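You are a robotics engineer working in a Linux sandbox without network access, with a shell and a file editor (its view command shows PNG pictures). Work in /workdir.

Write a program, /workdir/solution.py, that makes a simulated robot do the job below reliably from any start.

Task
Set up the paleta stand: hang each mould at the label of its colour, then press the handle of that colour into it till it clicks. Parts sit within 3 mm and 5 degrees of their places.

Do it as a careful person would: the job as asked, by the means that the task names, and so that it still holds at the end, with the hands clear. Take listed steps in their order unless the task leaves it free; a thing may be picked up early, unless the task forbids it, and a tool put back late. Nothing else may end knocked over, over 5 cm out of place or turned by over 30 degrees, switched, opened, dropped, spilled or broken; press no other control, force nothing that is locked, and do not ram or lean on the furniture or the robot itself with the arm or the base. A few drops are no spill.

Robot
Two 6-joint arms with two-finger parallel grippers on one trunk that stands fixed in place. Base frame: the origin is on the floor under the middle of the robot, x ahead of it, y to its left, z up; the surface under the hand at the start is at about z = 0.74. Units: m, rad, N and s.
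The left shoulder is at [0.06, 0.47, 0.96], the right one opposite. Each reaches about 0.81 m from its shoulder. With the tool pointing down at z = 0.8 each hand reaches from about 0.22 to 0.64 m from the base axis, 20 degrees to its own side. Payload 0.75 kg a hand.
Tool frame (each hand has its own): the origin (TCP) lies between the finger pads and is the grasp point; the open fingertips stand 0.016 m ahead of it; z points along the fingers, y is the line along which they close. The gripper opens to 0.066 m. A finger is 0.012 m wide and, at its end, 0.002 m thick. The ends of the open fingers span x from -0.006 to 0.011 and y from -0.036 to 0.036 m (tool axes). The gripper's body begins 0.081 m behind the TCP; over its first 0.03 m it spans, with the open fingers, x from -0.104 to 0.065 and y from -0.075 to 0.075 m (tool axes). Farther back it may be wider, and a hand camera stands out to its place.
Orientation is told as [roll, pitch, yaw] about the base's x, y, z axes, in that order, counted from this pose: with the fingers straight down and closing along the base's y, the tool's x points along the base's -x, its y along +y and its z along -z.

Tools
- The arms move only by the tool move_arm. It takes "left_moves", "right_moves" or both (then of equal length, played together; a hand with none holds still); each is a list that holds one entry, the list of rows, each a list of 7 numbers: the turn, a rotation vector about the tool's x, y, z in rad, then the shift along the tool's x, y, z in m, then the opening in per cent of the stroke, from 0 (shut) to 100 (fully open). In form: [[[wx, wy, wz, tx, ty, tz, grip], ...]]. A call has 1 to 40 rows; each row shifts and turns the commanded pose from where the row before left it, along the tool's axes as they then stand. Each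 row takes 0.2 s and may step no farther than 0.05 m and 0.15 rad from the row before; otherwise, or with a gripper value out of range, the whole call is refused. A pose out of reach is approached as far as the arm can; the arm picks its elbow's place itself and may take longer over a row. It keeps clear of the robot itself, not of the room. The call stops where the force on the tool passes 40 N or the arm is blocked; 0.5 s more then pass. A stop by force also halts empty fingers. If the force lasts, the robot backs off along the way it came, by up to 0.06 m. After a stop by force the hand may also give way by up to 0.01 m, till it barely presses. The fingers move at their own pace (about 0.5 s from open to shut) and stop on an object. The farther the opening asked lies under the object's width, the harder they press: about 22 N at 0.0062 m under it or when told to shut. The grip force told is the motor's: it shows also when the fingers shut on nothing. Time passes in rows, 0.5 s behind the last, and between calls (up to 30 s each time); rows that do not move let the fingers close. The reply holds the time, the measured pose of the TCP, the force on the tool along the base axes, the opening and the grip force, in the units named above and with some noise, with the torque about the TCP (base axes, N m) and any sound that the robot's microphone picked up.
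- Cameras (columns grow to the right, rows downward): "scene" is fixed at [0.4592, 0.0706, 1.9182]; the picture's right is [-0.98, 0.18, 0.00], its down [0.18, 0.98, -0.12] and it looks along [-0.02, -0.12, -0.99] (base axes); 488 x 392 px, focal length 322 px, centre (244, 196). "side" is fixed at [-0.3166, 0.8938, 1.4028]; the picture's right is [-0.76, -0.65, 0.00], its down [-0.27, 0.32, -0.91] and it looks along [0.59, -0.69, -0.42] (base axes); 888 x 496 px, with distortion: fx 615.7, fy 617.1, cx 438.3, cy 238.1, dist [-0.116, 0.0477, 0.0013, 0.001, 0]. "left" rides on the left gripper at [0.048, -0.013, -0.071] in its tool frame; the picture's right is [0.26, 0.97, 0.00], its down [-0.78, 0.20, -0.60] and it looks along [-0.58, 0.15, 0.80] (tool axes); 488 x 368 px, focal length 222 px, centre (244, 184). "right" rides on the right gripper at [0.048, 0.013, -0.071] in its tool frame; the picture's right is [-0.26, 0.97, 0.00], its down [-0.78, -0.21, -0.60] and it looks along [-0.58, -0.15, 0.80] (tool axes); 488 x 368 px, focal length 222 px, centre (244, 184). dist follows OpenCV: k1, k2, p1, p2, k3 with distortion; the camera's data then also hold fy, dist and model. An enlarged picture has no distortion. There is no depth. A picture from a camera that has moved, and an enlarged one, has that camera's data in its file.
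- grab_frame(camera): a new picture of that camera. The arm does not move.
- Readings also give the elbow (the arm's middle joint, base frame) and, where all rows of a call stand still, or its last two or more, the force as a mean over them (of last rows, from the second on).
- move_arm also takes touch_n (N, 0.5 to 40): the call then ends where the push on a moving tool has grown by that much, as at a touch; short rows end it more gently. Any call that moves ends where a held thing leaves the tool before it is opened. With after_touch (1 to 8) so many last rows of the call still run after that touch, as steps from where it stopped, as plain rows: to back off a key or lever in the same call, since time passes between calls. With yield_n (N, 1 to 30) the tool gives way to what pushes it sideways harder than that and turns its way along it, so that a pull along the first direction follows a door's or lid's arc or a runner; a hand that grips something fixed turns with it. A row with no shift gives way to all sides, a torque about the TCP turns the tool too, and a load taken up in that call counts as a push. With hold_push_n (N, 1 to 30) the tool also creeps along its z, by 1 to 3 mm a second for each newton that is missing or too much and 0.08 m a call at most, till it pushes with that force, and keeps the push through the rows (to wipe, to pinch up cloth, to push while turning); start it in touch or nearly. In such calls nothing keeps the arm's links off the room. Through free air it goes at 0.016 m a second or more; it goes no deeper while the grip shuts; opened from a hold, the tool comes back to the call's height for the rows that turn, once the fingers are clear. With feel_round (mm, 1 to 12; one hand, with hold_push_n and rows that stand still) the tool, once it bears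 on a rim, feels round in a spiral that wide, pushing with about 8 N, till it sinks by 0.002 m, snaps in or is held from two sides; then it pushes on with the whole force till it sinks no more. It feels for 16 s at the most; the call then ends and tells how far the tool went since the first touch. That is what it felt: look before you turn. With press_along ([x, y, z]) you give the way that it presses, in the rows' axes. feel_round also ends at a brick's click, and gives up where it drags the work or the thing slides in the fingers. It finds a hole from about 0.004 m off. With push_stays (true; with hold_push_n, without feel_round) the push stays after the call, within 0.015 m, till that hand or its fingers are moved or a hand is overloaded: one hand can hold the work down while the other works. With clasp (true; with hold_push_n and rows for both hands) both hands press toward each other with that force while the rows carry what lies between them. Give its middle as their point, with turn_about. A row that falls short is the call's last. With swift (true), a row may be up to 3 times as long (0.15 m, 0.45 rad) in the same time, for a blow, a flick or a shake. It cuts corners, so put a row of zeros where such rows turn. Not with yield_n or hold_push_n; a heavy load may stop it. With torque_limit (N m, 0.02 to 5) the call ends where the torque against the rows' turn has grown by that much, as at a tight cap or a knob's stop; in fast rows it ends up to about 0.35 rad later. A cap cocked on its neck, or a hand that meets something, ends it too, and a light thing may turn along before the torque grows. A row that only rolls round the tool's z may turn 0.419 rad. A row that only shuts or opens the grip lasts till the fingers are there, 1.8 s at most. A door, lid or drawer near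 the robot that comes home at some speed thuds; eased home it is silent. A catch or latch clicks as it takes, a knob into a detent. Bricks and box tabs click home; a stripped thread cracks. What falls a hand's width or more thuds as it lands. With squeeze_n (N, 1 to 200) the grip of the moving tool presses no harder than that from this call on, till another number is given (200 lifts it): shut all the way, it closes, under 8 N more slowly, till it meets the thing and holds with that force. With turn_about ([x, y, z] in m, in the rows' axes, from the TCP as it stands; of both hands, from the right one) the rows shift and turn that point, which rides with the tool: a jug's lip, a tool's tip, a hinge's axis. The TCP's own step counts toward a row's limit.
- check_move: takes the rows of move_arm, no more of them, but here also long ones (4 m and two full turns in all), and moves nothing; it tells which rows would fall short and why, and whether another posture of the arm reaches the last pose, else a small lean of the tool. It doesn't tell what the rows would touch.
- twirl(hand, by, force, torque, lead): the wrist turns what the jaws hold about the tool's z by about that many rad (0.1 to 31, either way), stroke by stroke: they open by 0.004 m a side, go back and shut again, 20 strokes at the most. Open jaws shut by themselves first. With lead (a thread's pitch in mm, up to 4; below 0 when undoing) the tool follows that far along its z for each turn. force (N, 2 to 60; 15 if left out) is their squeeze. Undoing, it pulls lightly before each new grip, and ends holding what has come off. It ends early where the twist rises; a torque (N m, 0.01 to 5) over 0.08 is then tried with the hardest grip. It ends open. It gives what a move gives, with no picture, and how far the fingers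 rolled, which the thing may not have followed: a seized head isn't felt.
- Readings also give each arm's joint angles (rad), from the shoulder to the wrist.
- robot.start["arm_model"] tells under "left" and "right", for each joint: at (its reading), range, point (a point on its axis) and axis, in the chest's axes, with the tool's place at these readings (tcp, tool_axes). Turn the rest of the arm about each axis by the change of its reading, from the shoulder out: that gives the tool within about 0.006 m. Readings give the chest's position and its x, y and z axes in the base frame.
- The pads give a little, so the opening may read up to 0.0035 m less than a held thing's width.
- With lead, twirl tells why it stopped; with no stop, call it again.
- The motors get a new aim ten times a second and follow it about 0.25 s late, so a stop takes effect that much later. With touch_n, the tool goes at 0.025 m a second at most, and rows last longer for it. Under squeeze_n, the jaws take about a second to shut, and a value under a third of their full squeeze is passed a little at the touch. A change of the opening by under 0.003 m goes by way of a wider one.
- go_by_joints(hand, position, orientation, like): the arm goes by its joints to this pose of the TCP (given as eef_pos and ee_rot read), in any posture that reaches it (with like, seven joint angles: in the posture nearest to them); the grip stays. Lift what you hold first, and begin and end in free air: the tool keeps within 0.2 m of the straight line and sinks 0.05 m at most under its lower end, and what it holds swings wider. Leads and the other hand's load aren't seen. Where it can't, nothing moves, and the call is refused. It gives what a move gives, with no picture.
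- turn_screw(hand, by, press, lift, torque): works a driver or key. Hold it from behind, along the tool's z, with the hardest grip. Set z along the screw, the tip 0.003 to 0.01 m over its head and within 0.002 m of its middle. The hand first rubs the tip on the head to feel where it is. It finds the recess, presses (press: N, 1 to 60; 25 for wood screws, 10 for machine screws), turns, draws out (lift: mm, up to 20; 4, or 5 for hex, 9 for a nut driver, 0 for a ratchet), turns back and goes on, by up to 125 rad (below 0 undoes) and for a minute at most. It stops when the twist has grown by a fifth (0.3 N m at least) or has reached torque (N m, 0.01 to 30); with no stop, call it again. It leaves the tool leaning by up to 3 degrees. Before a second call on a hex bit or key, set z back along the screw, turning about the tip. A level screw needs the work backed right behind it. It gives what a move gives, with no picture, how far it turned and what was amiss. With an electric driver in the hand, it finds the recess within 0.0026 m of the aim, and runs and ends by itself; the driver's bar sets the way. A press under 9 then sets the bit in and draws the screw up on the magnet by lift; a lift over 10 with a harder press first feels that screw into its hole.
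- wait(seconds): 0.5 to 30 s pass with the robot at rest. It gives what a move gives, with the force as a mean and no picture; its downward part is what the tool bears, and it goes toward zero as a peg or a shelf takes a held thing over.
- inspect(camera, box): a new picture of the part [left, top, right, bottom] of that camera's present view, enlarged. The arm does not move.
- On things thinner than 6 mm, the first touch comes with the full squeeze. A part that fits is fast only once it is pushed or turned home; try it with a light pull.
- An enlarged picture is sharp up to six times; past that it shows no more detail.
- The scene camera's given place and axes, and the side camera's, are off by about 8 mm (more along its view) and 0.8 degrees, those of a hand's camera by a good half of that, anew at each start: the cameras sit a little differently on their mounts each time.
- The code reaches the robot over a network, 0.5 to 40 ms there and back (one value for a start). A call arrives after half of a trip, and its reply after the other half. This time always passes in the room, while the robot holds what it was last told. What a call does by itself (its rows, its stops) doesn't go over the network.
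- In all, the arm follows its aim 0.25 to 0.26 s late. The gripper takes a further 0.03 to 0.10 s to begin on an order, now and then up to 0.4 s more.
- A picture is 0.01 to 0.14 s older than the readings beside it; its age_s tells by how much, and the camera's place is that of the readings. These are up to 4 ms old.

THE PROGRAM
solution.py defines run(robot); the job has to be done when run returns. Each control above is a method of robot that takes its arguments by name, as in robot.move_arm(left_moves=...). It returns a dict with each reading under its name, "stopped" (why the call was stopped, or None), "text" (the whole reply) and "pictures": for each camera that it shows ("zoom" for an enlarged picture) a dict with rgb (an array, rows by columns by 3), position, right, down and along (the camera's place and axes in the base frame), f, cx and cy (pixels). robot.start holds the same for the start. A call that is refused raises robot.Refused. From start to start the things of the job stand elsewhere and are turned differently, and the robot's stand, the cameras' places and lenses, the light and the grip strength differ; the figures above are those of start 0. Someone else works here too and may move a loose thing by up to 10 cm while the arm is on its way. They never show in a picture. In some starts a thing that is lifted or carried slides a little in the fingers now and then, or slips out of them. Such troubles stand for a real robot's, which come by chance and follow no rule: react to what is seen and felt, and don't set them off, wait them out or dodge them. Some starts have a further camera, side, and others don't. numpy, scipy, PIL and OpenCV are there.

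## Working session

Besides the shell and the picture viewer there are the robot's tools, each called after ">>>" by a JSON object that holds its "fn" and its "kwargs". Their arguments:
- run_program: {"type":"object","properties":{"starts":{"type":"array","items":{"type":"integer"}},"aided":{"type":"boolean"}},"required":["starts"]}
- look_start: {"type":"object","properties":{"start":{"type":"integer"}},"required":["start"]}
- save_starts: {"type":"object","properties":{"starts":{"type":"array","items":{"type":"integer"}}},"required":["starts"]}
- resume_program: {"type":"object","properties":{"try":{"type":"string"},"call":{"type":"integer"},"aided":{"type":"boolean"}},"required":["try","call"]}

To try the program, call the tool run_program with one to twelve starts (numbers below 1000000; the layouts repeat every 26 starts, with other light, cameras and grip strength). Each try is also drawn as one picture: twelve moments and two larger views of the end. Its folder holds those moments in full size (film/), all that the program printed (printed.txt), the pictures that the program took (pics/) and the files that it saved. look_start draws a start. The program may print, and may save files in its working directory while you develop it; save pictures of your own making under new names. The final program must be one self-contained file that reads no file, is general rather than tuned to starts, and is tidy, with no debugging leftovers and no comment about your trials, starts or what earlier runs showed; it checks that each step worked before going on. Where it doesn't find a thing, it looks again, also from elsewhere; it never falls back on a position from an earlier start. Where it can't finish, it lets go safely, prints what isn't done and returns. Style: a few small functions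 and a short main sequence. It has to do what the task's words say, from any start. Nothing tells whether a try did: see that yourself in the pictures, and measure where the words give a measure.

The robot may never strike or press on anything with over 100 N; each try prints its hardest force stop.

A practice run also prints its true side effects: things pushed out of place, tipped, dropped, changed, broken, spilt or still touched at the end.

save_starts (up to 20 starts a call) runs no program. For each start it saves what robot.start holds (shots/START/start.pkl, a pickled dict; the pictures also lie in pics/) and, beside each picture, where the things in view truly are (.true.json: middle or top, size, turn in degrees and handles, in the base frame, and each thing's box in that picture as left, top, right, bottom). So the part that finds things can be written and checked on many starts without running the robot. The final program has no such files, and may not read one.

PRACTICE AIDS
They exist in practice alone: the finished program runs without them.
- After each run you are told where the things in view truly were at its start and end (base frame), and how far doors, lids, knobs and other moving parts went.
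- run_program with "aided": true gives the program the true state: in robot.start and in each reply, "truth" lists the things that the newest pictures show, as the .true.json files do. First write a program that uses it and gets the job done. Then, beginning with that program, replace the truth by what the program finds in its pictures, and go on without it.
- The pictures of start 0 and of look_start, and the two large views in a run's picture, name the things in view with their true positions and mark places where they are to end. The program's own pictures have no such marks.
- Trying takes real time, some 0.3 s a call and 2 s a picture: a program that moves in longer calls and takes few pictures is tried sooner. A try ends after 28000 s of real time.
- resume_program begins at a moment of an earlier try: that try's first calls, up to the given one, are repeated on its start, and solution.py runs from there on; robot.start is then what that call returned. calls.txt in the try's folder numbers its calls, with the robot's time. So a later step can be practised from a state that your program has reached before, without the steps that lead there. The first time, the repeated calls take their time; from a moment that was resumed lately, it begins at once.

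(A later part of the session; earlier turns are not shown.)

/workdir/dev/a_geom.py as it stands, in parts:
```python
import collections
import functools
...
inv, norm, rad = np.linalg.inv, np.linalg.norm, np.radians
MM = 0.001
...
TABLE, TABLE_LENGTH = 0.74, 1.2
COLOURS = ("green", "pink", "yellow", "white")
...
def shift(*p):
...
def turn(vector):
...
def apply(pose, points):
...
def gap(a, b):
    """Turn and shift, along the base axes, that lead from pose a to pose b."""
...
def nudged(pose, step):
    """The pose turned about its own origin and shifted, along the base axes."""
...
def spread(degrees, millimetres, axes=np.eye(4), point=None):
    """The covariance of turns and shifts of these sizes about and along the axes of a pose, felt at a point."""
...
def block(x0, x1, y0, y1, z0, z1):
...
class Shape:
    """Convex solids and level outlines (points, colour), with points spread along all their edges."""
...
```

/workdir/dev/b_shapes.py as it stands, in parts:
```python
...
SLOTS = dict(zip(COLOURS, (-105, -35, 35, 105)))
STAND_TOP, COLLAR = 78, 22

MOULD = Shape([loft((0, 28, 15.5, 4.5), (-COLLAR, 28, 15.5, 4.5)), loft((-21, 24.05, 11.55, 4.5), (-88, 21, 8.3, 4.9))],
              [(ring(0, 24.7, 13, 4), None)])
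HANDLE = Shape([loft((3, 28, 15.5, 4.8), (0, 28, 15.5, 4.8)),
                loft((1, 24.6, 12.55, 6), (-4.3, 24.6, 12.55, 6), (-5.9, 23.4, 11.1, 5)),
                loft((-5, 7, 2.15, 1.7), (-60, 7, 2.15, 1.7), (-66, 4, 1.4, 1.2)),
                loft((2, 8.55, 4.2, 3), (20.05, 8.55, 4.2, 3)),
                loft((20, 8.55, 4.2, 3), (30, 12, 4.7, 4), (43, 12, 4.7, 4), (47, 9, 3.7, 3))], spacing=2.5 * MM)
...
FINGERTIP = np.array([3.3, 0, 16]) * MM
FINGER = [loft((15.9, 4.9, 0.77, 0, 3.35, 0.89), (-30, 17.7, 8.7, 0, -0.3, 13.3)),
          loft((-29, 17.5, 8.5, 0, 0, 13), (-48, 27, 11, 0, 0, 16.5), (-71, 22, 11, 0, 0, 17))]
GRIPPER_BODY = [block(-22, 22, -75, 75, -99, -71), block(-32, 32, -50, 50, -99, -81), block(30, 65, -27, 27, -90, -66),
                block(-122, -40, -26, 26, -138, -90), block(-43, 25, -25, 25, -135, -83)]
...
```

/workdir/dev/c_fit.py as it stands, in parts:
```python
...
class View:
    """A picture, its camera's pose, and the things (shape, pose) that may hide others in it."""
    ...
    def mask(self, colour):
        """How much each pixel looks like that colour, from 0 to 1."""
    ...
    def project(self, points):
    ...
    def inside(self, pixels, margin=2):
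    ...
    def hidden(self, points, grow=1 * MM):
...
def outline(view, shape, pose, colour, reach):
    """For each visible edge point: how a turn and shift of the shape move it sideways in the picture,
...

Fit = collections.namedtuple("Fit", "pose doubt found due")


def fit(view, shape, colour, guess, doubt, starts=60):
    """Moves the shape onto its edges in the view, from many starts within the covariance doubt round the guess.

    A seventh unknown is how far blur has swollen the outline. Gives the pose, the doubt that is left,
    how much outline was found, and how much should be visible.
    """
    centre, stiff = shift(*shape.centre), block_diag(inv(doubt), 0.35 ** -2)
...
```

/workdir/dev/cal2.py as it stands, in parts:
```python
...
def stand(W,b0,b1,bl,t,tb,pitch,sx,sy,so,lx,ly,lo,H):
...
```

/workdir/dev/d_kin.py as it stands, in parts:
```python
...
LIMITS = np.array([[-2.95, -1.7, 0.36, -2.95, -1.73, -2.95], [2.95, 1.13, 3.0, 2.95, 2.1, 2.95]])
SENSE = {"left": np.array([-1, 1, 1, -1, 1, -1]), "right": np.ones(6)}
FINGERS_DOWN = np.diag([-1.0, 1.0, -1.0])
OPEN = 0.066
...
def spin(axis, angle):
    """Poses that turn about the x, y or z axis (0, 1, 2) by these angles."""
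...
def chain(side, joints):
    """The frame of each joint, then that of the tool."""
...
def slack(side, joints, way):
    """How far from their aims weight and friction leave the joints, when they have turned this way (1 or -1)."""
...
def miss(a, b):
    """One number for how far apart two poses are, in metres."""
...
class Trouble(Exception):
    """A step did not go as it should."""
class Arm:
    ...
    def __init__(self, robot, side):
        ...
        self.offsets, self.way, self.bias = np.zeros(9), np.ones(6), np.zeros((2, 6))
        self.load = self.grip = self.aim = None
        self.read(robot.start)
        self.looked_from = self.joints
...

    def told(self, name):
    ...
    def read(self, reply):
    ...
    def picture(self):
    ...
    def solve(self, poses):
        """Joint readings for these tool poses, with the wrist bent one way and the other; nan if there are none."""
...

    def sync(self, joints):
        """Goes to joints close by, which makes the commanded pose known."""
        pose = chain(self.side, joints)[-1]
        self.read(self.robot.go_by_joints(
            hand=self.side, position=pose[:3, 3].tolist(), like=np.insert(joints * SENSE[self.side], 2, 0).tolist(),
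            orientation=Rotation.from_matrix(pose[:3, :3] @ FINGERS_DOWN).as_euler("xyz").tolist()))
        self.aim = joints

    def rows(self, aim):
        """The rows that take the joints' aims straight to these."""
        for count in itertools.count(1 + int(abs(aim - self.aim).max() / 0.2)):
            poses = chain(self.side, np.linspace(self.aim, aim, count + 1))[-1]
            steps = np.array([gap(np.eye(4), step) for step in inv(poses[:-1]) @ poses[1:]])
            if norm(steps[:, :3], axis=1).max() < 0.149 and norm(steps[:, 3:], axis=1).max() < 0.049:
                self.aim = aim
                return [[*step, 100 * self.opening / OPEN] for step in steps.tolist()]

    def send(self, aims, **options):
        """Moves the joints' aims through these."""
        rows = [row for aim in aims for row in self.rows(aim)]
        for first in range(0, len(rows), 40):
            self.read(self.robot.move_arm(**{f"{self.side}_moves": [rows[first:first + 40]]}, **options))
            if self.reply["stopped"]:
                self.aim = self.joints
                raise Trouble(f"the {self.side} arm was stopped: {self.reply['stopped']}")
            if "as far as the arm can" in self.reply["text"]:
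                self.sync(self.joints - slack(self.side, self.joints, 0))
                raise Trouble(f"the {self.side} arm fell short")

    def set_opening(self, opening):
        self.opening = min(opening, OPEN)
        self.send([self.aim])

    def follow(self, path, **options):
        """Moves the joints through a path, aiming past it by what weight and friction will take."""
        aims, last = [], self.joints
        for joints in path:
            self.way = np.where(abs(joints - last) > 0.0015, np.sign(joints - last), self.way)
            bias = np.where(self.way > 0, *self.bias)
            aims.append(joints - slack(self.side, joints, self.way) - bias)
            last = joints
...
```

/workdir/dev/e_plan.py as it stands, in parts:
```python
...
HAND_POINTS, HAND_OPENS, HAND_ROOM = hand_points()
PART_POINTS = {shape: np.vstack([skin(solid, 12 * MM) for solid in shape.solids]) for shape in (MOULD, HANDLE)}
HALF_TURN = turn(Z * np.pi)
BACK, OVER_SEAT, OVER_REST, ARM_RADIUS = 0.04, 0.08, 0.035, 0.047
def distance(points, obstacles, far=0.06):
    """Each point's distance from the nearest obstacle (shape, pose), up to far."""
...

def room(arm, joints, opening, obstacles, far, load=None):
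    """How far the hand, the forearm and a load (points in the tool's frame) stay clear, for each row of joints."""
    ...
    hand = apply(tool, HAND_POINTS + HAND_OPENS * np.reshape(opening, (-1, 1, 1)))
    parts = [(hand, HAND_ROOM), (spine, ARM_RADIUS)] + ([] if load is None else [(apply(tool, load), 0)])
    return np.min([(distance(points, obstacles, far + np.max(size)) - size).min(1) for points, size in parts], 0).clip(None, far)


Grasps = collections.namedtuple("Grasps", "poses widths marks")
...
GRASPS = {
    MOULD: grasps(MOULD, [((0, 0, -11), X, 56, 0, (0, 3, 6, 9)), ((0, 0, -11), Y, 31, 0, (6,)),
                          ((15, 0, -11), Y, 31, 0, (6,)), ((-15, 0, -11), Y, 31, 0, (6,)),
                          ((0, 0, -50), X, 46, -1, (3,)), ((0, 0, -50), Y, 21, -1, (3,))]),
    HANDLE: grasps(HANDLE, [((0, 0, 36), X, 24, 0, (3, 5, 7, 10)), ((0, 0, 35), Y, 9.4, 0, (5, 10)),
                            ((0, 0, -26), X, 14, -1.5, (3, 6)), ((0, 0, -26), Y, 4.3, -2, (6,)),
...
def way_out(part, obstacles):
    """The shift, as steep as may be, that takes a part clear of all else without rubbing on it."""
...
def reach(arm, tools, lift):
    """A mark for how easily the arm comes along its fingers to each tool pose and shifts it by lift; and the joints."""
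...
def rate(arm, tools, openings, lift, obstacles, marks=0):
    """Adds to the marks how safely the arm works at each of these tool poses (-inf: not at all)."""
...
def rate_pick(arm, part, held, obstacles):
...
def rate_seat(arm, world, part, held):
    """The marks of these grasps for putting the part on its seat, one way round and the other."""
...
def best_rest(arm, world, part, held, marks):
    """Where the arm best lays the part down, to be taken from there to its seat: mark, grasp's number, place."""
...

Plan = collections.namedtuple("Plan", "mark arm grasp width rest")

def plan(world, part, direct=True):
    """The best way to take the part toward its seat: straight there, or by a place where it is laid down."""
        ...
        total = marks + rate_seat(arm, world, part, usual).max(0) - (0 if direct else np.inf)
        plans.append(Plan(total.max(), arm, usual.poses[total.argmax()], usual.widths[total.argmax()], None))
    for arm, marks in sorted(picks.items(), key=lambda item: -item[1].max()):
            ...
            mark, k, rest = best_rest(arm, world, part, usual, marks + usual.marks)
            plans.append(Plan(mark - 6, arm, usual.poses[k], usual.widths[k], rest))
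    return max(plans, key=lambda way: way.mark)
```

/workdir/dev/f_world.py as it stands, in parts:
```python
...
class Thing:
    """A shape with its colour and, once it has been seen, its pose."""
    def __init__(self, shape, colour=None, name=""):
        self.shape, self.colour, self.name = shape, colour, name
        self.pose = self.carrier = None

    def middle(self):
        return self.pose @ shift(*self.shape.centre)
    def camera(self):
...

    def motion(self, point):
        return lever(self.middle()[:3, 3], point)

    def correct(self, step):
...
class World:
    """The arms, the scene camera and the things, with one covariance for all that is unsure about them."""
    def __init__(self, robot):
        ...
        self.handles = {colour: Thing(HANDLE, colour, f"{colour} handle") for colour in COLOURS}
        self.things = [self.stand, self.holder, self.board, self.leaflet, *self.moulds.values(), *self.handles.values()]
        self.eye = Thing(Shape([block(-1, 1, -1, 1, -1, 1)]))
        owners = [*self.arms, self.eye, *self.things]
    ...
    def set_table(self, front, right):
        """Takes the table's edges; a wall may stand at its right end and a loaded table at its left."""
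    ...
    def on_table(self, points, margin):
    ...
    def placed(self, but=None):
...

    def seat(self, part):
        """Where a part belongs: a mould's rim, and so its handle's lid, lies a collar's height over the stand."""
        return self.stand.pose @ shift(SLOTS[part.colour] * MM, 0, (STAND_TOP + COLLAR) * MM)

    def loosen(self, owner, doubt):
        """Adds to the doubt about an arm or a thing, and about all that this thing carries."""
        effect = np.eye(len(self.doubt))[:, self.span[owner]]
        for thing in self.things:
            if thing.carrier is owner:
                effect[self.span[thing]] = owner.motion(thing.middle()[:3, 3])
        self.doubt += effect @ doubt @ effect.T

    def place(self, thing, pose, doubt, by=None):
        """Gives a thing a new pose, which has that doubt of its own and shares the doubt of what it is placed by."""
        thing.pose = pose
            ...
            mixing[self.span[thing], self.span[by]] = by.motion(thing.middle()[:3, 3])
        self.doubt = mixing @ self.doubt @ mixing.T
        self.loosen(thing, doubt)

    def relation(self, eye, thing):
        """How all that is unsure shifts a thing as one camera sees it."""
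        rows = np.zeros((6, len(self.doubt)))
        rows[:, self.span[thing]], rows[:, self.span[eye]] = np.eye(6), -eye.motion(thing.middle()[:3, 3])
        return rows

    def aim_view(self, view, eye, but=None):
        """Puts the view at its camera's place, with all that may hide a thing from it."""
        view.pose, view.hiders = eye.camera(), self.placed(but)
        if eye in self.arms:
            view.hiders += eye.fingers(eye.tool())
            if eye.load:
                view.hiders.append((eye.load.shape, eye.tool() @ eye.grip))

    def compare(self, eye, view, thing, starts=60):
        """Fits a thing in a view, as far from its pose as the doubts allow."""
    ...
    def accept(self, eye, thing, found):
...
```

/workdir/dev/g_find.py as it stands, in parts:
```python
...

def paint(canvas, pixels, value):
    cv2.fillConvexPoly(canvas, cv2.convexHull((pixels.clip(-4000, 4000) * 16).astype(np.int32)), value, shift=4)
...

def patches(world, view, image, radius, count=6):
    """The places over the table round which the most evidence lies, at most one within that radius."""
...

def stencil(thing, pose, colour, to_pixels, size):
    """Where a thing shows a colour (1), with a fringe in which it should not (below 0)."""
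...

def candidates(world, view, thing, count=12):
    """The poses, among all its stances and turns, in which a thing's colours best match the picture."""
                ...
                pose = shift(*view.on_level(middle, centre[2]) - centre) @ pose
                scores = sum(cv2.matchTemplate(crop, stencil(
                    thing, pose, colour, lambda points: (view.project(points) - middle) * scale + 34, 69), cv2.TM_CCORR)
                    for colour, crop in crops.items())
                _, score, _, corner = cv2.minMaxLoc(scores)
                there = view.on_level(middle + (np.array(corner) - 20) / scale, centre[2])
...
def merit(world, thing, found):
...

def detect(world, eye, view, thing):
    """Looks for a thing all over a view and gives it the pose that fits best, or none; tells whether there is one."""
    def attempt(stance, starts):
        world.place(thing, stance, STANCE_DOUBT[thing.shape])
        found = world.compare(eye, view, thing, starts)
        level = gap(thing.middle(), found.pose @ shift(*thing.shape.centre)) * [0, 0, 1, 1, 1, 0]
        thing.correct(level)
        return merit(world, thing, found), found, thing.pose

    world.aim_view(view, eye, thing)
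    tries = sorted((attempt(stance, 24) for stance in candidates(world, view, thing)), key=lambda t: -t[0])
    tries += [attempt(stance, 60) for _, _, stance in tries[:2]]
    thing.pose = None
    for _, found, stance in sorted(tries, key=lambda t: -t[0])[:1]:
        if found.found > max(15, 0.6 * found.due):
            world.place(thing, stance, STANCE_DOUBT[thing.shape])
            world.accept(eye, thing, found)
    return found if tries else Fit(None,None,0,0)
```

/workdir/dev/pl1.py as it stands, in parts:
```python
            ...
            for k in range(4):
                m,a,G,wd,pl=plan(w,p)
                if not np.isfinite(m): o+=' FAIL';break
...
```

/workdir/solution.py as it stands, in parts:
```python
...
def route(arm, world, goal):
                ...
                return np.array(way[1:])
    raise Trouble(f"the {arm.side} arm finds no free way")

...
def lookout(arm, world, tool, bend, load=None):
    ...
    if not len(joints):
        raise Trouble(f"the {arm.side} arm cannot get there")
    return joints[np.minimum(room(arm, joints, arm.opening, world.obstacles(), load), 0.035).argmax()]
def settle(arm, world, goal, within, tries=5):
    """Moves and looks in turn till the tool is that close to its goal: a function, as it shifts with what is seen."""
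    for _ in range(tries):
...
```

```bash
cd /workdir/dev
python3 - <<'E'
# ---- kinematics / arm
d=open('d_kin.py').read()
d=d.replace('''        self.load = self.grip = self.aim = None
''','''        self.load = self.grip = self.width = self.aim = None
''')
d=d.replace('''    def motion(self, point):
        """How a change of the offsets''','''    def body(self):
        frames = self.frames(self.joints)
        return [(UPPER_ARM, frames[1]), (LOWER_ARM, frames[2]), (GRIPPER, frames[-1])]

    def motion(self, point):
        """How a change of the offsets''')
a=d.index('    def sync');
d=d[:a]+'''    def sync(self, joints):
        """Goes to joints close by, which makes the commanded pose known."""
        pose = chain(self.side, joints)[-1]
        self.read(self.robot.go_by_joints(
            hand=self.side, position=pose[:3, 3].tolist(), like=np.insert(joints * SENSE[self.side], 2, 0).tolist(),
            orientation=Rotation.from_matrix(pose[:3, :3] @ FINGERS_DOWN).as_euler("xyz").tolist()))
        self.aim = joints
        self.check_stop()

    def check_stop(self):
        if self.reply["stopped"]:
            self.aim = self.joints
            raise Trouble(f"the {self.side} arm was stopped: {self.reply['stopped']}")

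    def rows(self, aim):
        """The rows that take the joints' aims straight to these."""
        for count in itertools.count(1 + int(abs(aim - self.aim).max() / 0.2)):
            poses = chain(self.side, np.linspace(self.aim, aim, count + 1))[-1]
            steps = np.array([gap(np.eye(4), step) for step in inv(poses[:-1]) @ poses[1:]])
            if norm(steps[:, :3], axis=1).max() < 0.149 and norm(steps[:, 3:], axis=1).max() < 0.049:
                self.aim = aim
                return [[*step, 100 * self.opening / OPEN] for step in steps.tolist()]

    def send(self, aims):
        """Moves the joints' aims through these."""
        rows = [row for aim in aims for row in self.rows(aim)]
        for first in range(0, len(rows), 40):
            self.read(self.robot.move_arm(**{f"{self.side}_moves": [rows[first:first + 40]]}))
            self.check_stop()
            if "as far as the arm can" in self.reply["text"]:
                self.sync(self.joints - slack(self.side, self.joints, 0))
                raise Trouble(f"the {self.side} arm fell short")

    def set_opening(self, opening):
        self.opening = min(opening, OPEN)
        self.send([self.aim])

    def follow(self, path):
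        """Moves the joints through a path, aiming past it by what weight and friction will take."""
        aims, last = [], self.joints
        for joints in path:
            self.way = np.where(abs(joints - last) > 0.0015, np.sign(joints - last), self.way)
            aims.append(joints - slack(self.side, joints, self.way) - np.where(self.way > 0, *self.bias))
            last = joints
        self.send(aims)

    def swing(self, path):
        """Follows a long path; where the wrist passes through straight, it goes by its joints."""
        self.bias *= 0
        for start, end in zip([self.joints, *path], path):
            if start[4] * end[4] < 0:
                before, after = (start + (end - start) * np.clip((s * 0.25 - abs(start[4])) / abs(end - start)[4], -1, 0) * -1
                                 for s in (1, -1))
                self.follow([before])
                self.sync(after)
            self.follow([end])

    def line(self, goal, step=0.015):
        """Joint readings along the straight way to this tool pose."""
        start = self.tool()
        whole = gap(start, goal)
        count = 1 + int(max(norm(whole[:3]) / 0.1, norm(whole[3:]) / step))
        poses = np.array([nudged(start, whole * (k + 1) / count) for k in range(count)])
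        path = self.solve(poses)[int(self.joints[4] + self.offsets[4] < 0)]
        if not abs(np.diff([self.joints, *path], axis=0)).max() < 0.8:
            raise Trouble(f"the {self.side} arm has no straight way")
        return path

    def glide(self, goal, within, tries=4):
        """Goes straight to a tool pose in free air, and corrects till it is within that distance of it."""
        for _ in range(tries):
            path = self.line(goal)
            self.follow(path)
            error = np.clip(self.joints - path[-1], -0.012, 0.012)
            self.bias = np.clip(self.bias + 0.7 * error * [self.way > 0, self.way < 0], -0.015, 0.015)
            if miss(self.tool(), goal) < within:
                return

    def shift_by(self, vector, step=0.015):
        self.follow(self.line(shift(*vector) @ self.tool(), step))
'''
open('d_kin.py','w').write(d)
b=open('b_shapes.py').read()
b+='''GRIPPER = Shape(GRIPPER_BODY, spacing=1)
UPPER_ARM, LOWER_ARM = (Shape([block(-45, ahead, -50, 50, -40, far)], spacing=1) for ahead, far in ((100, 340), (45, 380)))
'''
open('b_shapes.py','w').write(b)

# ---- world
f=open('f_world.py').read()
f=f.replace("        self.pose = self.carrier = None\n","        self.pose = self.carrier = None\n        self.seen_close, self.troubles = False, 0\n")
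f=f.replace("self.things = [self.stand, self.holder, self.board, self.leaflet, *self.moulds.values(), *self.handles.values()]",
"self.parts = [*self.moulds.values(), *self.handles.values()]\n        self.things = [self.leaflet, self.stand, self.holder, self.board, *self.parts]")
a=f.index('    def seat(');b=f.index('    def loosen')
f=f[:a]+'''    def seat(self, part):
        """Where a part belongs: a mould in its slot, a handle on its mould."""
        mould = self.moulds[part.colour]
        return mould.pose if part is not mould and mould.carrier else self.stand.pose @ SEATS[part.colour]

    def riders(self, thing):
        return [part for part in self.parts if part.carrier is thing]

    def fasten(self, part):
        """Takes a part to be in its seat, so that it goes wherever the stand goes."""
        part.carrier = self.stand
        self.place(part, self.stand.pose @ SEATS[part.colour], spread(0.6, (0.5, 0.5, 0.3), self.stand.pose), self.stand)

'''+f[b:]
f=f.replace('''        for thing in self.things:
            if thing.carrier is owner:
                effect[self.span[thing]] = owner.motion(thing.middle()[:3, 3])
''','''        for rider in self.riders(owner):
            effect[self.span[rider]] = owner.motion(rider.middle()[:3, 3])
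''')
f=f.replace('''        self.doubt = mixing @ self.doubt @ mixing.T
        self.loosen(thing, doubt)
''','''        self.doubt = mixing @ self.doubt @ mixing.T
        self.doubt[self.span[thing], self.span[thing]] += doubt
        for rider in self.riders(thing):
            self.fasten(rider)

    def forget(self, thing):
        for lost in (thing, *self.riders(thing)):
            lost.pose, lost.seen_close = None, False
        thing.carrier = None
''')
a=f.index('    def aim_view');b=f.index('    def compare')
f=f[:a]+'''    def aim_view(self, view, eye, but=None):
        """Puts the view at its camera's place, with all that may hide a thing from it."""
        view.pose, view.hiders = eye.camera(), self.placed(but)
        for arm in self.arms if eye is self.eye else [eye]:
            view.hiders += arm.fingers(arm.tool()) + (arm.body() if eye is self.eye else [])
            if arm.load not in (None, but):
                view.hiders.append((arm.load.shape, arm.tool() @ arm.grip))

'''+f[b:]
open('f_world.py','w').write(f)
b=open('b_shapes.py').read()
b=b.replace("STAND_TOP, COLLAR = 78, 22\n","STAND_TOP, COLLAR = 78, 22\nSEATS = {colour: shift(x * MM, 0, (STAND_TOP + COLLAR) * MM) for colour, x in SLOTS.items()}\n")
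open('b_shapes.py','w').write(b)
c=open('c_fit.py').read()
c=c.replace('''Fit = collections.namedtuple("Fit", "pose doubt found due")
''','''class Fit(collections.namedtuple("Fit", "pose doubt found due")):
    """A pose, the doubt that is left about it, how much of its outline was found, and how much should be visible."""

    def share(self):
        return self.found / (self.due + 1)
''').replace('''    A seventh unknown is how far blur has swollen the outline. Gives the pose, the doubt that is left,
    how much outline was found, and how much should be visible.
''','''    A seventh unknown is how far blur has swollen the outline.
''')
open('c_fit.py','w').write(c)

# ---- finding
g=open('g_find.py').read()
a=g.index('def paint');b=g.index('def patches')
g=g[:a]+'''def paint(canvas, view, points, value, warp=lambda pixels: pixels):
    if (apply(inv(view.pose), points)[:, 2] > 0).any():
        pixels = warp(view.project(points)).clip(-4000, 4000)
        cv2.fillConvexPoly(canvas, cv2.convexHull((pixels * 16).astype(np.int32)), value, shift=4)


def evidence(world, view, thing, colour):
    """For each pixel: up to 1 where a colour shows that nothing else explains, -1 where it is plainly absent."""
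    unsure = 0.85 * np.max([view.mask(other) for other in COLOURS], 0) * (colour == "teal") - 1
    for shape, pose in view.hiders:
        for solid in shape.solids:
            if apply(pose, solid)[:, 2].max() > TABLE + 0.015:
                paint(unsure, view, apply(pose, solid), -0.15)
    explained = np.zeros(unsure.shape, np.uint8)
    others = [(t, t.pose) for t in world.things if thing not in (t, t.carrier) and t.pose is not None]
    for other, pose in others + [(arm.load, arm.tool() @ arm.grip) for arm in world.arms if arm.load]:
        alike = other.colour == colour or other is world.leaflet or (other is world.stand and colour == "white")
        for points in other.shape.solids if alike else [p for p, tint in other.shape.outlines if tint == colour]:
            paint(explained, view, apply(pose, points), 1)
    return np.where(cv2.dilate(explained, np.ones((5, 5))), np.float32(-0.15), np.maximum(2 * view.mask(colour) - 1, unsure))


'''+g[b:]
a=g.index('def stencil');b=g.index('def candidates')
g=g[:a]+'''def layers(world, thing, colour):
    """The faces and solids of a thing that show a colour (1), and those that may hide it (0), in painting order."""
    faces = [(points, 1) for points, tint in thing.shape.outlines if tint == colour]
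    if not faces:
        return [(solid, 1) for solid in thing.shape.solids]
    above = [(solid, 0) for solid in thing.shape.solids if solid[:, 2].max() > faces[0][0][0, 2] + MM]
    riders = [(apply(SEATS[part.colour], solid), 1) for part in world.riders(thing) if part.colour == colour
              for solid in part.shape.solids if solid[:, 2].min() > -0.03]
    return faces + above + riders


def stencil(view, painted, pose, warp):
    """Where a thing in this pose shows a colour (1), with a fringe in which it should not (below 0)."""
    canvas = np.zeros((69, 69), np.float32)
    for points, value in painted:
        paint(canvas, view, apply(pose, points), value, warp)
    return 1.4 * canvas - 0.4 * cv2.dilate(canvas, np.ones((5, 5)))


'''+g[b:]
g=g.replace('''                scores = sum(cv2.matchTemplate(crop, stencil(
                    thing, pose, colour, lambda points: (view.project(points) - middle) * scale + 34, 69), cv2.TM_CCORR)
                    for colour, crop in crops.items())
''','''                scores = sum(cv2.matchTemplate(crop, stencil(
                    view, layers(world, thing, colour), pose, lambda pixels: (pixels - middle) * scale + 34), cv2.TM_CCORR)
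                    for colour, crop in crops.items())
''')
a=g.index('def detect')
g=g[:a]+'''def detect(world, eye, view, thing):
    """Looks for a thing all over a view. Gives the best fit's merit, the fit and the stance that it started from."""
    def attempt(stance, starts):
        world.place(thing, stance, STANCE_DOUBT[thing.shape])
        found = world.compare(eye, view, thing, starts)
        thing.correct(gap(thing.middle(), found.pose @ shift(*thing.shape.centre)) * [0, 0, 1, 1, 1, 0])
        return merit(world, thing, found), found, thing.pose

    doubt, poses = world.doubt.copy(), [t.pose for t in world.things]
    world.aim_view(view, eye, thing)
    tries = sorted((attempt(stance, 24) for stance in candidates(world, view, thing)), key=lambda t: -t[0])
    tries += [attempt(stance, 60) for _, _, stance in tries[:2]]
    world.doubt = doubt
    for other, pose in zip(world.things, poses):
        other.pose = pose
    return max(tries, key=lambda t: t[0], default=(-np.inf, None, None))


def locate(world, eye, view, thing):
    """Confirms a thing's pose in a view, or finds the thing anew, or forgets a pose that is plainly wrong.

    Tells whether the thing was seen.
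    """
    here = None if thing.pose is None else world.compare(eye, view, thing)
    if here is None or (here.share() < 0.85 and here.due > 20):
        mark, found, stance = detect(world, eye, view, thing)
        if mark > (10 if here is None else max(merit(world, thing, here), 0) + 15) and found.share() > 0.62:
            thing.carrier, thing.seen_close = None, False
            world.place(thing, stance, STANCE_DOUBT[thing.shape])
            here = found
    if here is not None and here.share() > 0.5 and here.found > 12:
        world.accept(eye, thing, here)
        return True
    if here is not None and here.share() < 0.4 and here.due > 30:
        world.forget(thing)
    return False
'''
open('g_find.py','w').write(g)
E
cat > h_act.py <<'E'


# ---------------------------------------------------------------- looking with a hand

def find_mount(arm, picture):
    """Finds where the camera truly sits on the hand, from the fingers in its picture."""
    fingers = Shape([FINGER[0] * [1, side, 1] + Y * side * arm.told("opening") / 2 for side in (1, -1)], spacing=2 * MM)
    fingers.weight *= fingers.points[:, 2] > -26 * MM
    doubt = spread(0.3, (3.5, 3.5, 8), arm.told_mount, fingers.centre)
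    found = fit(View(picture, arm.told_mount), fingers, "black", np.eye(4), doubt, 200)
    if found.share() > 0.7:
        arm.mount = inv(found.pose) @ arm.told_mount


def check_load(arm, world, view):
    """Finds how the load sits between the fingers, where it may have slid or swung."""
    part, tool = arm.load, arm.tool()
    pinch, held = tool @ shift(*FINGERTIP - 5 * MM * Z), tool @ arm.grip
    world.aim_view(view, arm, part)

    def attempt(swing, size):
        guess = pinch @ turn(Y * rad(swing)) @ inv(pinch) @ held
        doubt = spread(np.multiply((2, 6, 2), size), (3 * size, 0.8, 3 * size), pinch, apply(guess, part.shape.centre))
        return fit(view, part.shape, part.colour, guess, doubt)

    found = attempt(0, 1)
    if found.share() < 0.8:
        found = max([found, *(attempt(swing, 2) for swing in (0, -20, 20, -45, 45, -75, 75))],
                    key=lambda f: 1.8 * f.found - 0.8 * f.due + 5 * (f is found))
    if found.share() < 0.45:
        raise Trouble(f"the {part.name} is not seen in the hand")
    arm.grip = inv(tool) @ nudged(held, gap(held, found.pose) * (1 if miss(held, found.pose) > 2 * MM else 0.4))
    return found


def allow_for_motion(arm, world):
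    """Adds the doubt that comes with the arm's motion since its last look, and with what it may have touched."""
    moved = min(norm(arm.joints - arm.looked_from), 1.5)
    world.loosen(arm, np.diag(np.r_[rad([0.1, 0.1, 0.1, 0.3, 0.3, 0.3]), [1 * MM] * 3] ** 2) * (0.1 + moved))
    arm.looked_from = arm.joints
    points = apply(arm.tool(), np.vstack([HAND_POINTS + HAND_OPENS * arm.told("opening"), load_points(arm)]))
    touched = {t.carrier or t for t in world.things if t.pose is not None and distance(points, [(t.shape, t.pose)]).min() < 6 * MM}
    for thing in touched:
        world.loosen(thing, spread(1, 0.7) if thing in world.parts else spread((0.1, 0.1, 0.5), (1.5, 1.5, 0.1)))


def load_points(arm):
    return apply(arm.grip, PART_POINTS[arm.load.shape]) if arm.load else np.zeros((0, 3))


def look(arm, world, target=None, picture=None):
    """Brings the arm's offsets, the things in view and its load's place in the hand into line with a new picture."""
    view = View(picture or arm.picture())
    allow_for_motion(arm, world)
    for thing in world.things[1:]:
        if thing is not target and thing.pose is not None and norm(thing.middle()[:3, 3] - arm.camera()[:3, 3]) < 0.45:
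            found = world.compare(arm, view, thing)
            if found.due > 40 and found.share() > 0.78:
                world.accept(arm, thing, found)
                thing.seen_close |= found.share() > 0.88
    if target:
        expected = target.middle()
        locate(world, arm, view, target)
        if target.pose is None or miss(expected, target.middle()) > 0.015:
            raise Trouble(f"the {target.name} is not where it was")
    if arm.load:
        check_load(arm, world, view)
    return view


# ---------------------------------------------------------------- moving

CLEARANCE = 0.02
PARKED = {"left": np.array([0.7, -1.0, 2.05, 0, 2.0, 0]), "right": np.array([-0.7, -1.0, 2.05, 0, 2.0, 0])}


def route(arm, world, goal):
    """Joint readings that lead to the goal clear of everything, with a load always over the table.

    Near its two ends the way may be as tight as they are.
    """
    obstacles, opening, load = world.obstacles(), max(arm.opening, arm.told("opening")), load_points(arm)
    ends = np.array([arm.joints, goal])
    tips, had = arm.frames(ends)[-1][:, :3, 3], room(arm, ends, opening, obstacles, 2 * CLEARANCE, load)

    @functools.lru_cache(None)
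    def free(a, b):
        joints = np.linspace(a, b, 2 + int(abs(np.subtract(b, a)) @ [35, 35, 30, 12, 14, 8]))
        points = arm.frames(joints)[-1][:, :3, 3]
        away = norm(points[:, None] - tips, axis=2)
        needed = np.minimum((had - MM + 0.2 * away).min(1), CLEARANCE)
        over = world.on_table(points, 0.02) | (away.min(1) < 0.06) | (not arm.load)
        return over.all() and (room(arm, joints, opening, obstacles, 2 * CLEARANCE, load) > needed).all()

    def vias(end, size):
        tool = arm.frames(end)[-1]
        lifts = world.chance.uniform([-0.12, -0.12, 0.03], [0.12, 0.12, 0.25], (6, 3)) * size
        raised = arm.solve(np.array([shift(*lift) @ tool for lift in lifts]))[int(end[4] < 0)]
        bent = end + world.chance.uniform([-0.3, -1.1, -0.6, 0, -0.5, 0], [0.3, -0.1, 0.7, 0, 0.5, 0], (6, 6)) * size
        points = [end, *raised[abs(raised - end).max(1) < 1.5], *np.clip(bent, *(LIMITS + [[0.05], [-0.05]]))]
        return list(map(tuple, points))

    for size in (0.4, 0.7, 1, 0.5, 1, 1):
        ways = [list(dict.fromkeys([tuple(ends[0]), a, b, tuple(goal)]))
                for a, b in itertools.product(vias(ends[0], size), vias(goal, size))]
        for way in sorted(ways, key=lambda way: abs(np.diff(way, axis=0) * [3, 3, 2, 1, 1, 1]).max(1, initial=0).sum()):
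            legs = list(zip(way, way[1:]))
            if all(free(*leg) for leg in legs[:1] + legs[:0:-1]):
                return np.array(way[1:])
    raise Trouble(f"the {arm.side} arm finds no free way")


def park(arm, world):
    if abs(arm.joints - PARKED[arm.side]).max() > 0.15:
        arm.swing(route(arm, world, PARKED[arm.side]))


def travel(arm, world, goal):
    for other in world.arms:
        if other is not arm:
            park(other, world)
    arm.swing(route(arm, world, goal))


def viewpoint(arm, world, point):
    """The best found of the places from which the hand's camera sees a point: a mark, and the joint readings."""
    tips, rolls = world.chance.normal(0, 0.3, (2, 600)), world.chance.uniform(-np.pi, np.pi, 600)
    away = world.chance.uniform(0.19, 0.33, 600)
    cameras = spin(0, tips[0]) @ spin(1, tips[1]) @ spin(2, rolls) @ turn(X * np.pi)
    cameras[:, :3, 3] = point - cameras[:, :3, 2] * away[:, None]
    marks, joints = reach(arm, cameras @ turn(-0.25 * X) @ inv(arm.mount), 0 * Z)
    joints = joints[:, 2]
    marks -= 15 * away + 2 * norm(tips, axis=0) + 0.3 * abs(joints - arm.joints).sum(1)
    sight = point + (cameras[:, None, :3, 3] - point) * np.linspace(0.15, 0.8, 20)[:, None]
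    marks -= 3 * (distance(sight, world.placed(), 0.01).min(1) < 3 * MM)
    able = np.flatnonzero(np.isfinite(marks))
    able = able[room(arm, joints[able], OPEN, world.obstacles(), 0.04, load_points(arm)) > 0.035]
    return max(zip(marks[able], joints[able]), key=lambda item: item[0], default=(-np.inf, None))


def peek(world, point):
    """Takes the hand that can do it best to where it sees a point, and looks. Gives the arm and its view."""
    mark, joints, arm = max(((*viewpoint(arm, world, point), arm) for arm in world.arms), key=lambda item: item[0])
    if joints is None:
        raise Trouble("no hand can look there")
    arm.opening = OPEN
    travel(arm, world, joints)
    return arm, look(arm, world)


def approach(arm, world, tool, lift, stroke, target):
    """Travels to a stroke of the work at a tool pose (a function), stopping short of it to look."""
    def strokes():
        mark, joints = reach(arm, tool()[None], lift)
        if not np.isfinite(mark[0]):
            raise Trouble(f"the {arm.side} arm cannot get there")
        return joints[0]

    near = strokes()[stroke]
    poses = [shift(0, 0, up) @ arm.frames(near)[-1] @ shift(0, 0, -back) for back in (0.06, 0.03, 0) for up in (0.06, 0.03, 0)]
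    joints = arm.solve(np.array(poses))[int(near[4] < 0)]
    joints = joints[abs(joints - near).max(1) < 0.9]
    travel(arm, world, joints[room(arm, joints, arm.opening, world.obstacles(), 0.035, load_points(arm)).round(4).argmax()])
    look(arm, world, target)
    travel(arm, world, strokes()[stroke])


def settle(arm, world, goal, within, target, tries=4):
    """Moves and looks in turn till the tool is that close to its goal: a function, as it shifts with what is seen."""
    for _ in range(tries):
        arm.glide(goal(), within)
        look(arm, world, target)
        if miss(arm.tool(), goal()) < 1.3 * within:
            return
    if miss(arm.tool(), goal()) > 3 * within:
        raise Trouble(f"the {arm.side} hand does not get into place")


# ---------------------------------------------------------------- handling

def holds(arm):
    return abs(arm.told("opening") + MM - arm.width) < 4.5 * MM


def pick(world, part, way):
    """Takes hold of a part as planned and lifts it clear."""
    arm, lift = way.arm, way_out(part, world.obstacles(part))
    arm.opening = min(way.width + 9 * MM, OPEN)
    approach(arm, world, lambda: part.pose @ way.grasp, lift, 0, part)
    look(arm, world, part)
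    if not rate_pick(arm, part, Grasps(way.grasp[None], np.array([way.width]), 0), world.obstacles(part))[0] > way.pick_mark - 8:
        raise Trouble(f"there is less room at the {part.name} than it seemed")
    for back, within in ((0.016, 2 * MM), (0, 1.5 * MM)):
        settle(arm, world, lambda: part.pose @ way.grasp @ shift(0, 0, -back), within, part)
    lift, opening, arm.width = way_out(part, world.obstacles(part)), arm.opening, way.width
    arm.set_opening(0)
    if not holds(arm):
        arm.set_opening(opening)
        raise Trouble(f"the fingers missed the {part.name}")
    off = gap(np.eye(4), inv(arm.tool()) @ part.pose @ way.grasp)
    arm.load, arm.grip = part, nudged(np.eye(4), off * [0, 1, 0, 1, 0, 1]) @ inv(way.grasp)
    world.forget(part)
    arm.shift_by(lift)
    look(arm, world)


def lower(arm, world, place, heights, target):
    """Brings the load over a place (a function that gives its pose) and down to these heights, lining it up at each."""
    def tool(height=0):
        return shift(0, 0, height) @ place() @ inv(arm.grip)

    approach(arm, world, tool, Z * heights[0], 4, target)
    look(arm, world, target)
    for height in heights:
        settle(arm, world, lambda: tool(height), 1.2 * MM if target else 3 * MM, target)
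    return tool


def let_go(arm, world):
    """Opens the fingers a little, draws them back along themselves and looks."""
    part, pose = arm.load, arm.tool() @ arm.grip
    arm.load = None
    world.place(part, pose, spread(4, 3), arm)
    arm.set_opening(arm.width + 7 * MM)
    arm.shift_by(-BACK * arm.tool()[:3, 2])


def lay_down(arm, world, rest):
    part = arm.load
    tool = lower(arm, world, lambda: rest, [OVER_REST, 0.012], None)
    arm.follow(arm.line(tool(1.5 * MM)))
    let_go(arm, world)
    world.place(part, rest, spread(6, (5, 5, 2)), arm)
    look(arm, world, part)


def hang(arm, world, way):
    """Lowers the mould in the hand into its slot and checks that it hangs there."""
    mould = arm.load
    tool = lower(arm, world, lambda: world.seat(mould) @ way, [OVER_SEAT - 6 * MM, 0.035], world.stand)
    arm.follow(arm.line(tool(3 * MM), 0.01))
    if (arm.tool() - tool())[2, 3] > 0.01:
        raise Trouble(f"the {mould.name} does not go into its slot")
    let_go(arm, world)
    world.place(mould, world.seat(mould), spread(2, 2), world.stand)
    look(arm, world, mould)
    if miss(mould.pose, world.seat(mould)) > 5 * MM:
        raise Trouble(f"the {mould.name} does not hang straight")
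    world.fasten(mould)


def press(arm, world, way):
    """Lowers the handle in the hand into its mould and presses till it clicks."""
    handle = arm.load
    tool = lower(arm, world, lambda: world.seat(handle) @ way, [OVER_SEAT - 4 * MM, 0.028], world.stand)
    arm.glide(tool(0.011), MM, 3)
    path = arm.line(tool(-0.016), 2 * MM)
    for piece in [path[:5], *path[5:, None]]:
        arm.follow(piece)
        if "snap" in arm.reply["text"]:
            arm.send([arm.joints - slack(arm.side, arm.joints, 0)])
            let_go(arm, world)
            world.fasten(handle)
            return
        if (arm.tool() - arm.frames(piece[-1])[-1])[2, 3] > 9 * MM:
            break
    raise Trouble(f"the {handle.name} did not click")


def deliver(arm, world, rest=None):
    """Takes the part in the hand to its seat if it can go there now; else lays it down, by choice at this rest."""
    part = arm.load
    held = Grasps(inv(arm.grip)[None], np.array([arm.width]), np.zeros(1))
    marks = rate_seat(arm, world, part, held)[:, 0]
    if rest is None and marks.max() > -16 and part in due_parts(world) and part.troubles % 4 != 3:
        return (hang if part.shape is MOULD else press)(arm, world, (np.eye(4), HALF_TURN)[marks.argmax()])
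    if rest is None or rate(arm, rest @ held.poses, held.widths + 6 * MM, Z * OVER_REST, world.obstacles())[0] < -12:
        rest = best_rest(arm, world, part, held, held.marks)[2]
    if rest is None:
        raise Trouble(f"there is no place to lay the {part.name} down")
    lay_down(arm, world, rest)
E
cat > i_main.py <<'E'


# ---------------------------------------------------------------- the job

def loose(world):
    """The things that are in no hand."""
    return [thing for thing in world.things if all(thing is not arm.load for arm in world.arms)]


def due_parts(world):
    """The parts whose turn it is: the moulds, and when these hang, their handles."""
    todo = [part for part in world.parts if not part.carrier and part.troubles < 12]
    return [p for p in todo if p.shape is MOULD] or [p for p in todo if world.moulds[p.colour].carrier]


def survey(world):
    """Checks all things in a new overview, and looks for those that are missing."""
    for arm in world.arms:
        if not arm.load:
            park(arm, world)
    view = View(overview(world.robot), world.eye.pose)
    world.set_table(*table_edges(view))
    for thing in loose(world):
        if not (thing.carrier and thing.pose is None):
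            locate(world, world.eye, view, thing)
    for thing in loose(world):
        if thing.pose is None and not thing.carrier:
            locate(world, world.eye, view, thing)
    world.overview = view


def search(world, thing):
    """Looks with the hands for a thing, most of all where the scene camera cannot see."""
    spots = world.chance.uniform([world.front, -0.62, TABLE + 0.02], [0.7, 0.45, TABLE + 0.02], (400, 3))
    world.aim_view(world.overview, world.eye)
    unseen = world.overview.hidden(spots) | ~world.overview.inside(world.overview.project(spots))
    odds = (unseen + 0.05) * (distance(spots, world.placed()) > 0.005) + 1e-6
    for _ in range(8):
        spot = spots[world.chance.choice(len(spots), p=odds / odds.sum())]
        arm, view = peek(world, spot)
        if locate(world, arm, view, thing):
            return
        odds[view.inside(view.project(spots), 40) & ~view.hidden(spots)] *= 0.02
    raise Trouble(f"the {thing.name} is not to be seen")


def examine(world, thing):
    """Makes sure of a thing's pose by a close look."""
    if thing.pose is None:
        search(world, thing)
    elif not thing.seen_close:
        locate(world, *peek(world, thing.middle()[:3, 3]), thing)
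    if thing.pose is None:
        raise Trouble(f"the {thing.name} is not where it seemed to be")
    thing.seen_close = True


def get_ready(world):
    """Moves the arms out of the scene camera's way, finds the things, and sets the hands' cameras right."""
    for arm in world.arms:
        find_mount(arm, world.robot.start["pictures"][arm.side])
        arm.sync(arm.joints + [0, -0.15, 0.08, 0, 0.07, 0])
        arm.follow([arm.joints + [0, -0.3, 0.2, 0, 0.1, 0], PARKED[arm.side]])
    survey(world)
    for arm in world.arms:
        latest = arm.reply
        arm.read(world.robot.start)
        look(arm, world, picture=world.robot.start["pictures"][arm.side])
        arm.read(latest)


def boxed_in(world):
    """The handles that can be reached now but could hardly be once all moulds hang."""
    hung = [(MOULD, world.seat(mould)) for mould in world.moulds.values() if not mould.carrier]

    def ease(handle, more):
        return max(rate_pick(arm, handle, GRASPS[HANDLE], world.obstacles(handle) + more).max() for arm in world.arms)

    return [handle for handle in world.handles.values() if hung and handle.pose is not None and not handle.troubles
            and distance(handle.middle()[:3, 3], hung, 0.15) < 0.15 and ease(handle, hung) < min(-6, ease(handle, []) - 3)]


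def next_step(world):
    """Takes one part one step nearer to its seat."""
    for arm in world.arms:
        if arm.load:
            world.task = arm.load
            if world.stand.pose is None:
                locate(world, arm, look(arm, world), world.stand)
            return deliver(arm, world)
    for world.task in (world.stand, *world.parts):
        if not world.task.carrier and world.task.troubles < 2:
            examine(world, world.task)
    early, plans = boxed_in(world), []
    for world.task in early or sorted(due_parts(world), key=lambda part: part.troubles):
        examine(world, world.task)
        plans.append((plan(world, world.task, not early), world.task))
        if plans[-1][0].mark > -9:
            break
    way, world.task = max(plans, key=lambda item: item[0].mark - 5 * item[1].troubles)
    if not np.isfinite(way.mark):
        raise Trouble(f"the {world.task.name} cannot be grasped")
    pick(world, world.task, way)
    deliver(way.arm, world, way.rest)


def back_off(arm, world):
    """Takes a hand out from between the things, and notes whether it still holds its load."""
    if arm.load and not holds(arm):
        arm.load = None
    if arm.load:
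        arm.load.pose = arm.tool() @ arm.grip
        lift, arm.load.pose = way_out(arm.load, world.obstacles(arm.load)), None
    else:
        lift = -BACK * arm.tool()[:3, 2]
    if room(arm, arm.joints[None], arm.opening, world.obstacles(), CLEARANCE, load_points(arm))[0] < CLEARANCE:
        arm.shift_by(lift)


def recover(world):
    for arm in world.arms:
        with contextlib.suppress(Trouble, world.robot.Refused):
            back_off(arm, world)
    with contextlib.suppress(Trouble, world.robot.Refused):
        survey(world)


def run(robot):
    world = World(robot)
    get_ready(world)
    for _ in range(60):
        try:
            if not due_parts(world):
                survey(world)
                if not due_parts(world):
                    break
            next_step(world)
        except (Trouble, robot.Refused) as trouble:
            print(trouble)
            world.task.troubles += 1
            recover(world)
    for part in world.parts:
        if not part.carrier:
            print(f"not done: the {part.name}")
E
sed -i 's/^import collections$/import collections\nimport contextlib/' a_geom.py
python3 - <<'E'
e=open('/workdir/dev/e_plan.py').read()
e=e.replace('"mark arm grasp width rest"','"mark arm grasp width rest pick_mark"')
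e=e.replace("plans.append(Plan(total.max(), arm, usual.poses[total.argmax()], usual.widths[total.argmax()], None))","k = total.argmax()\n        plans.append(Plan(total[k], arm, usual.poses[k], usual.widths[k], None, marks[k]))")
e=e.replace("usual.widths[k], rest))","usual.widths[k], rest, marks[k]))")
e=e.replace("def room(arm, joints, opening, obstacles, far, load=None):","def room(arm, joints, opening, obstacles, far, load=np.zeros((0, 3))):")
e=e.replace('''    parts = [(hand, HAND_ROOM), (spine, ARM_RADIUS)] + ([] if load is None else [(apply(tool, load), 0)])
    return np.min([(distance(points, obstacles, far + np.max(size)) - size).min(1) for points, size in parts], 0).clip(None, far)
''','''    return np.min([(distance(points, obstacles, far + np.max(size)) - size).min(1, initial=far)
                   for points, size in ((hand, HAND_ROOM), (spine, ARM_RADIUS), (apply(tool, load), 0))], 0)
''')
open('/workdir/dev/e_plan.py','w').write(e)
f=open('/workdir/dev/f_world.py').read()
f=f.replace("        self.eye = Thing(Shape","        self.task, self.overview = self.stand, None\n        self.eye = Thing(Shape")
open('/workdir/dev/f_world.py','w').write(f)
E
sed -i 's/m,a,G,wd,pl=plan/m,a,G,wd,pl,_=plan/' pl1.py
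```

```text
(no output)
```

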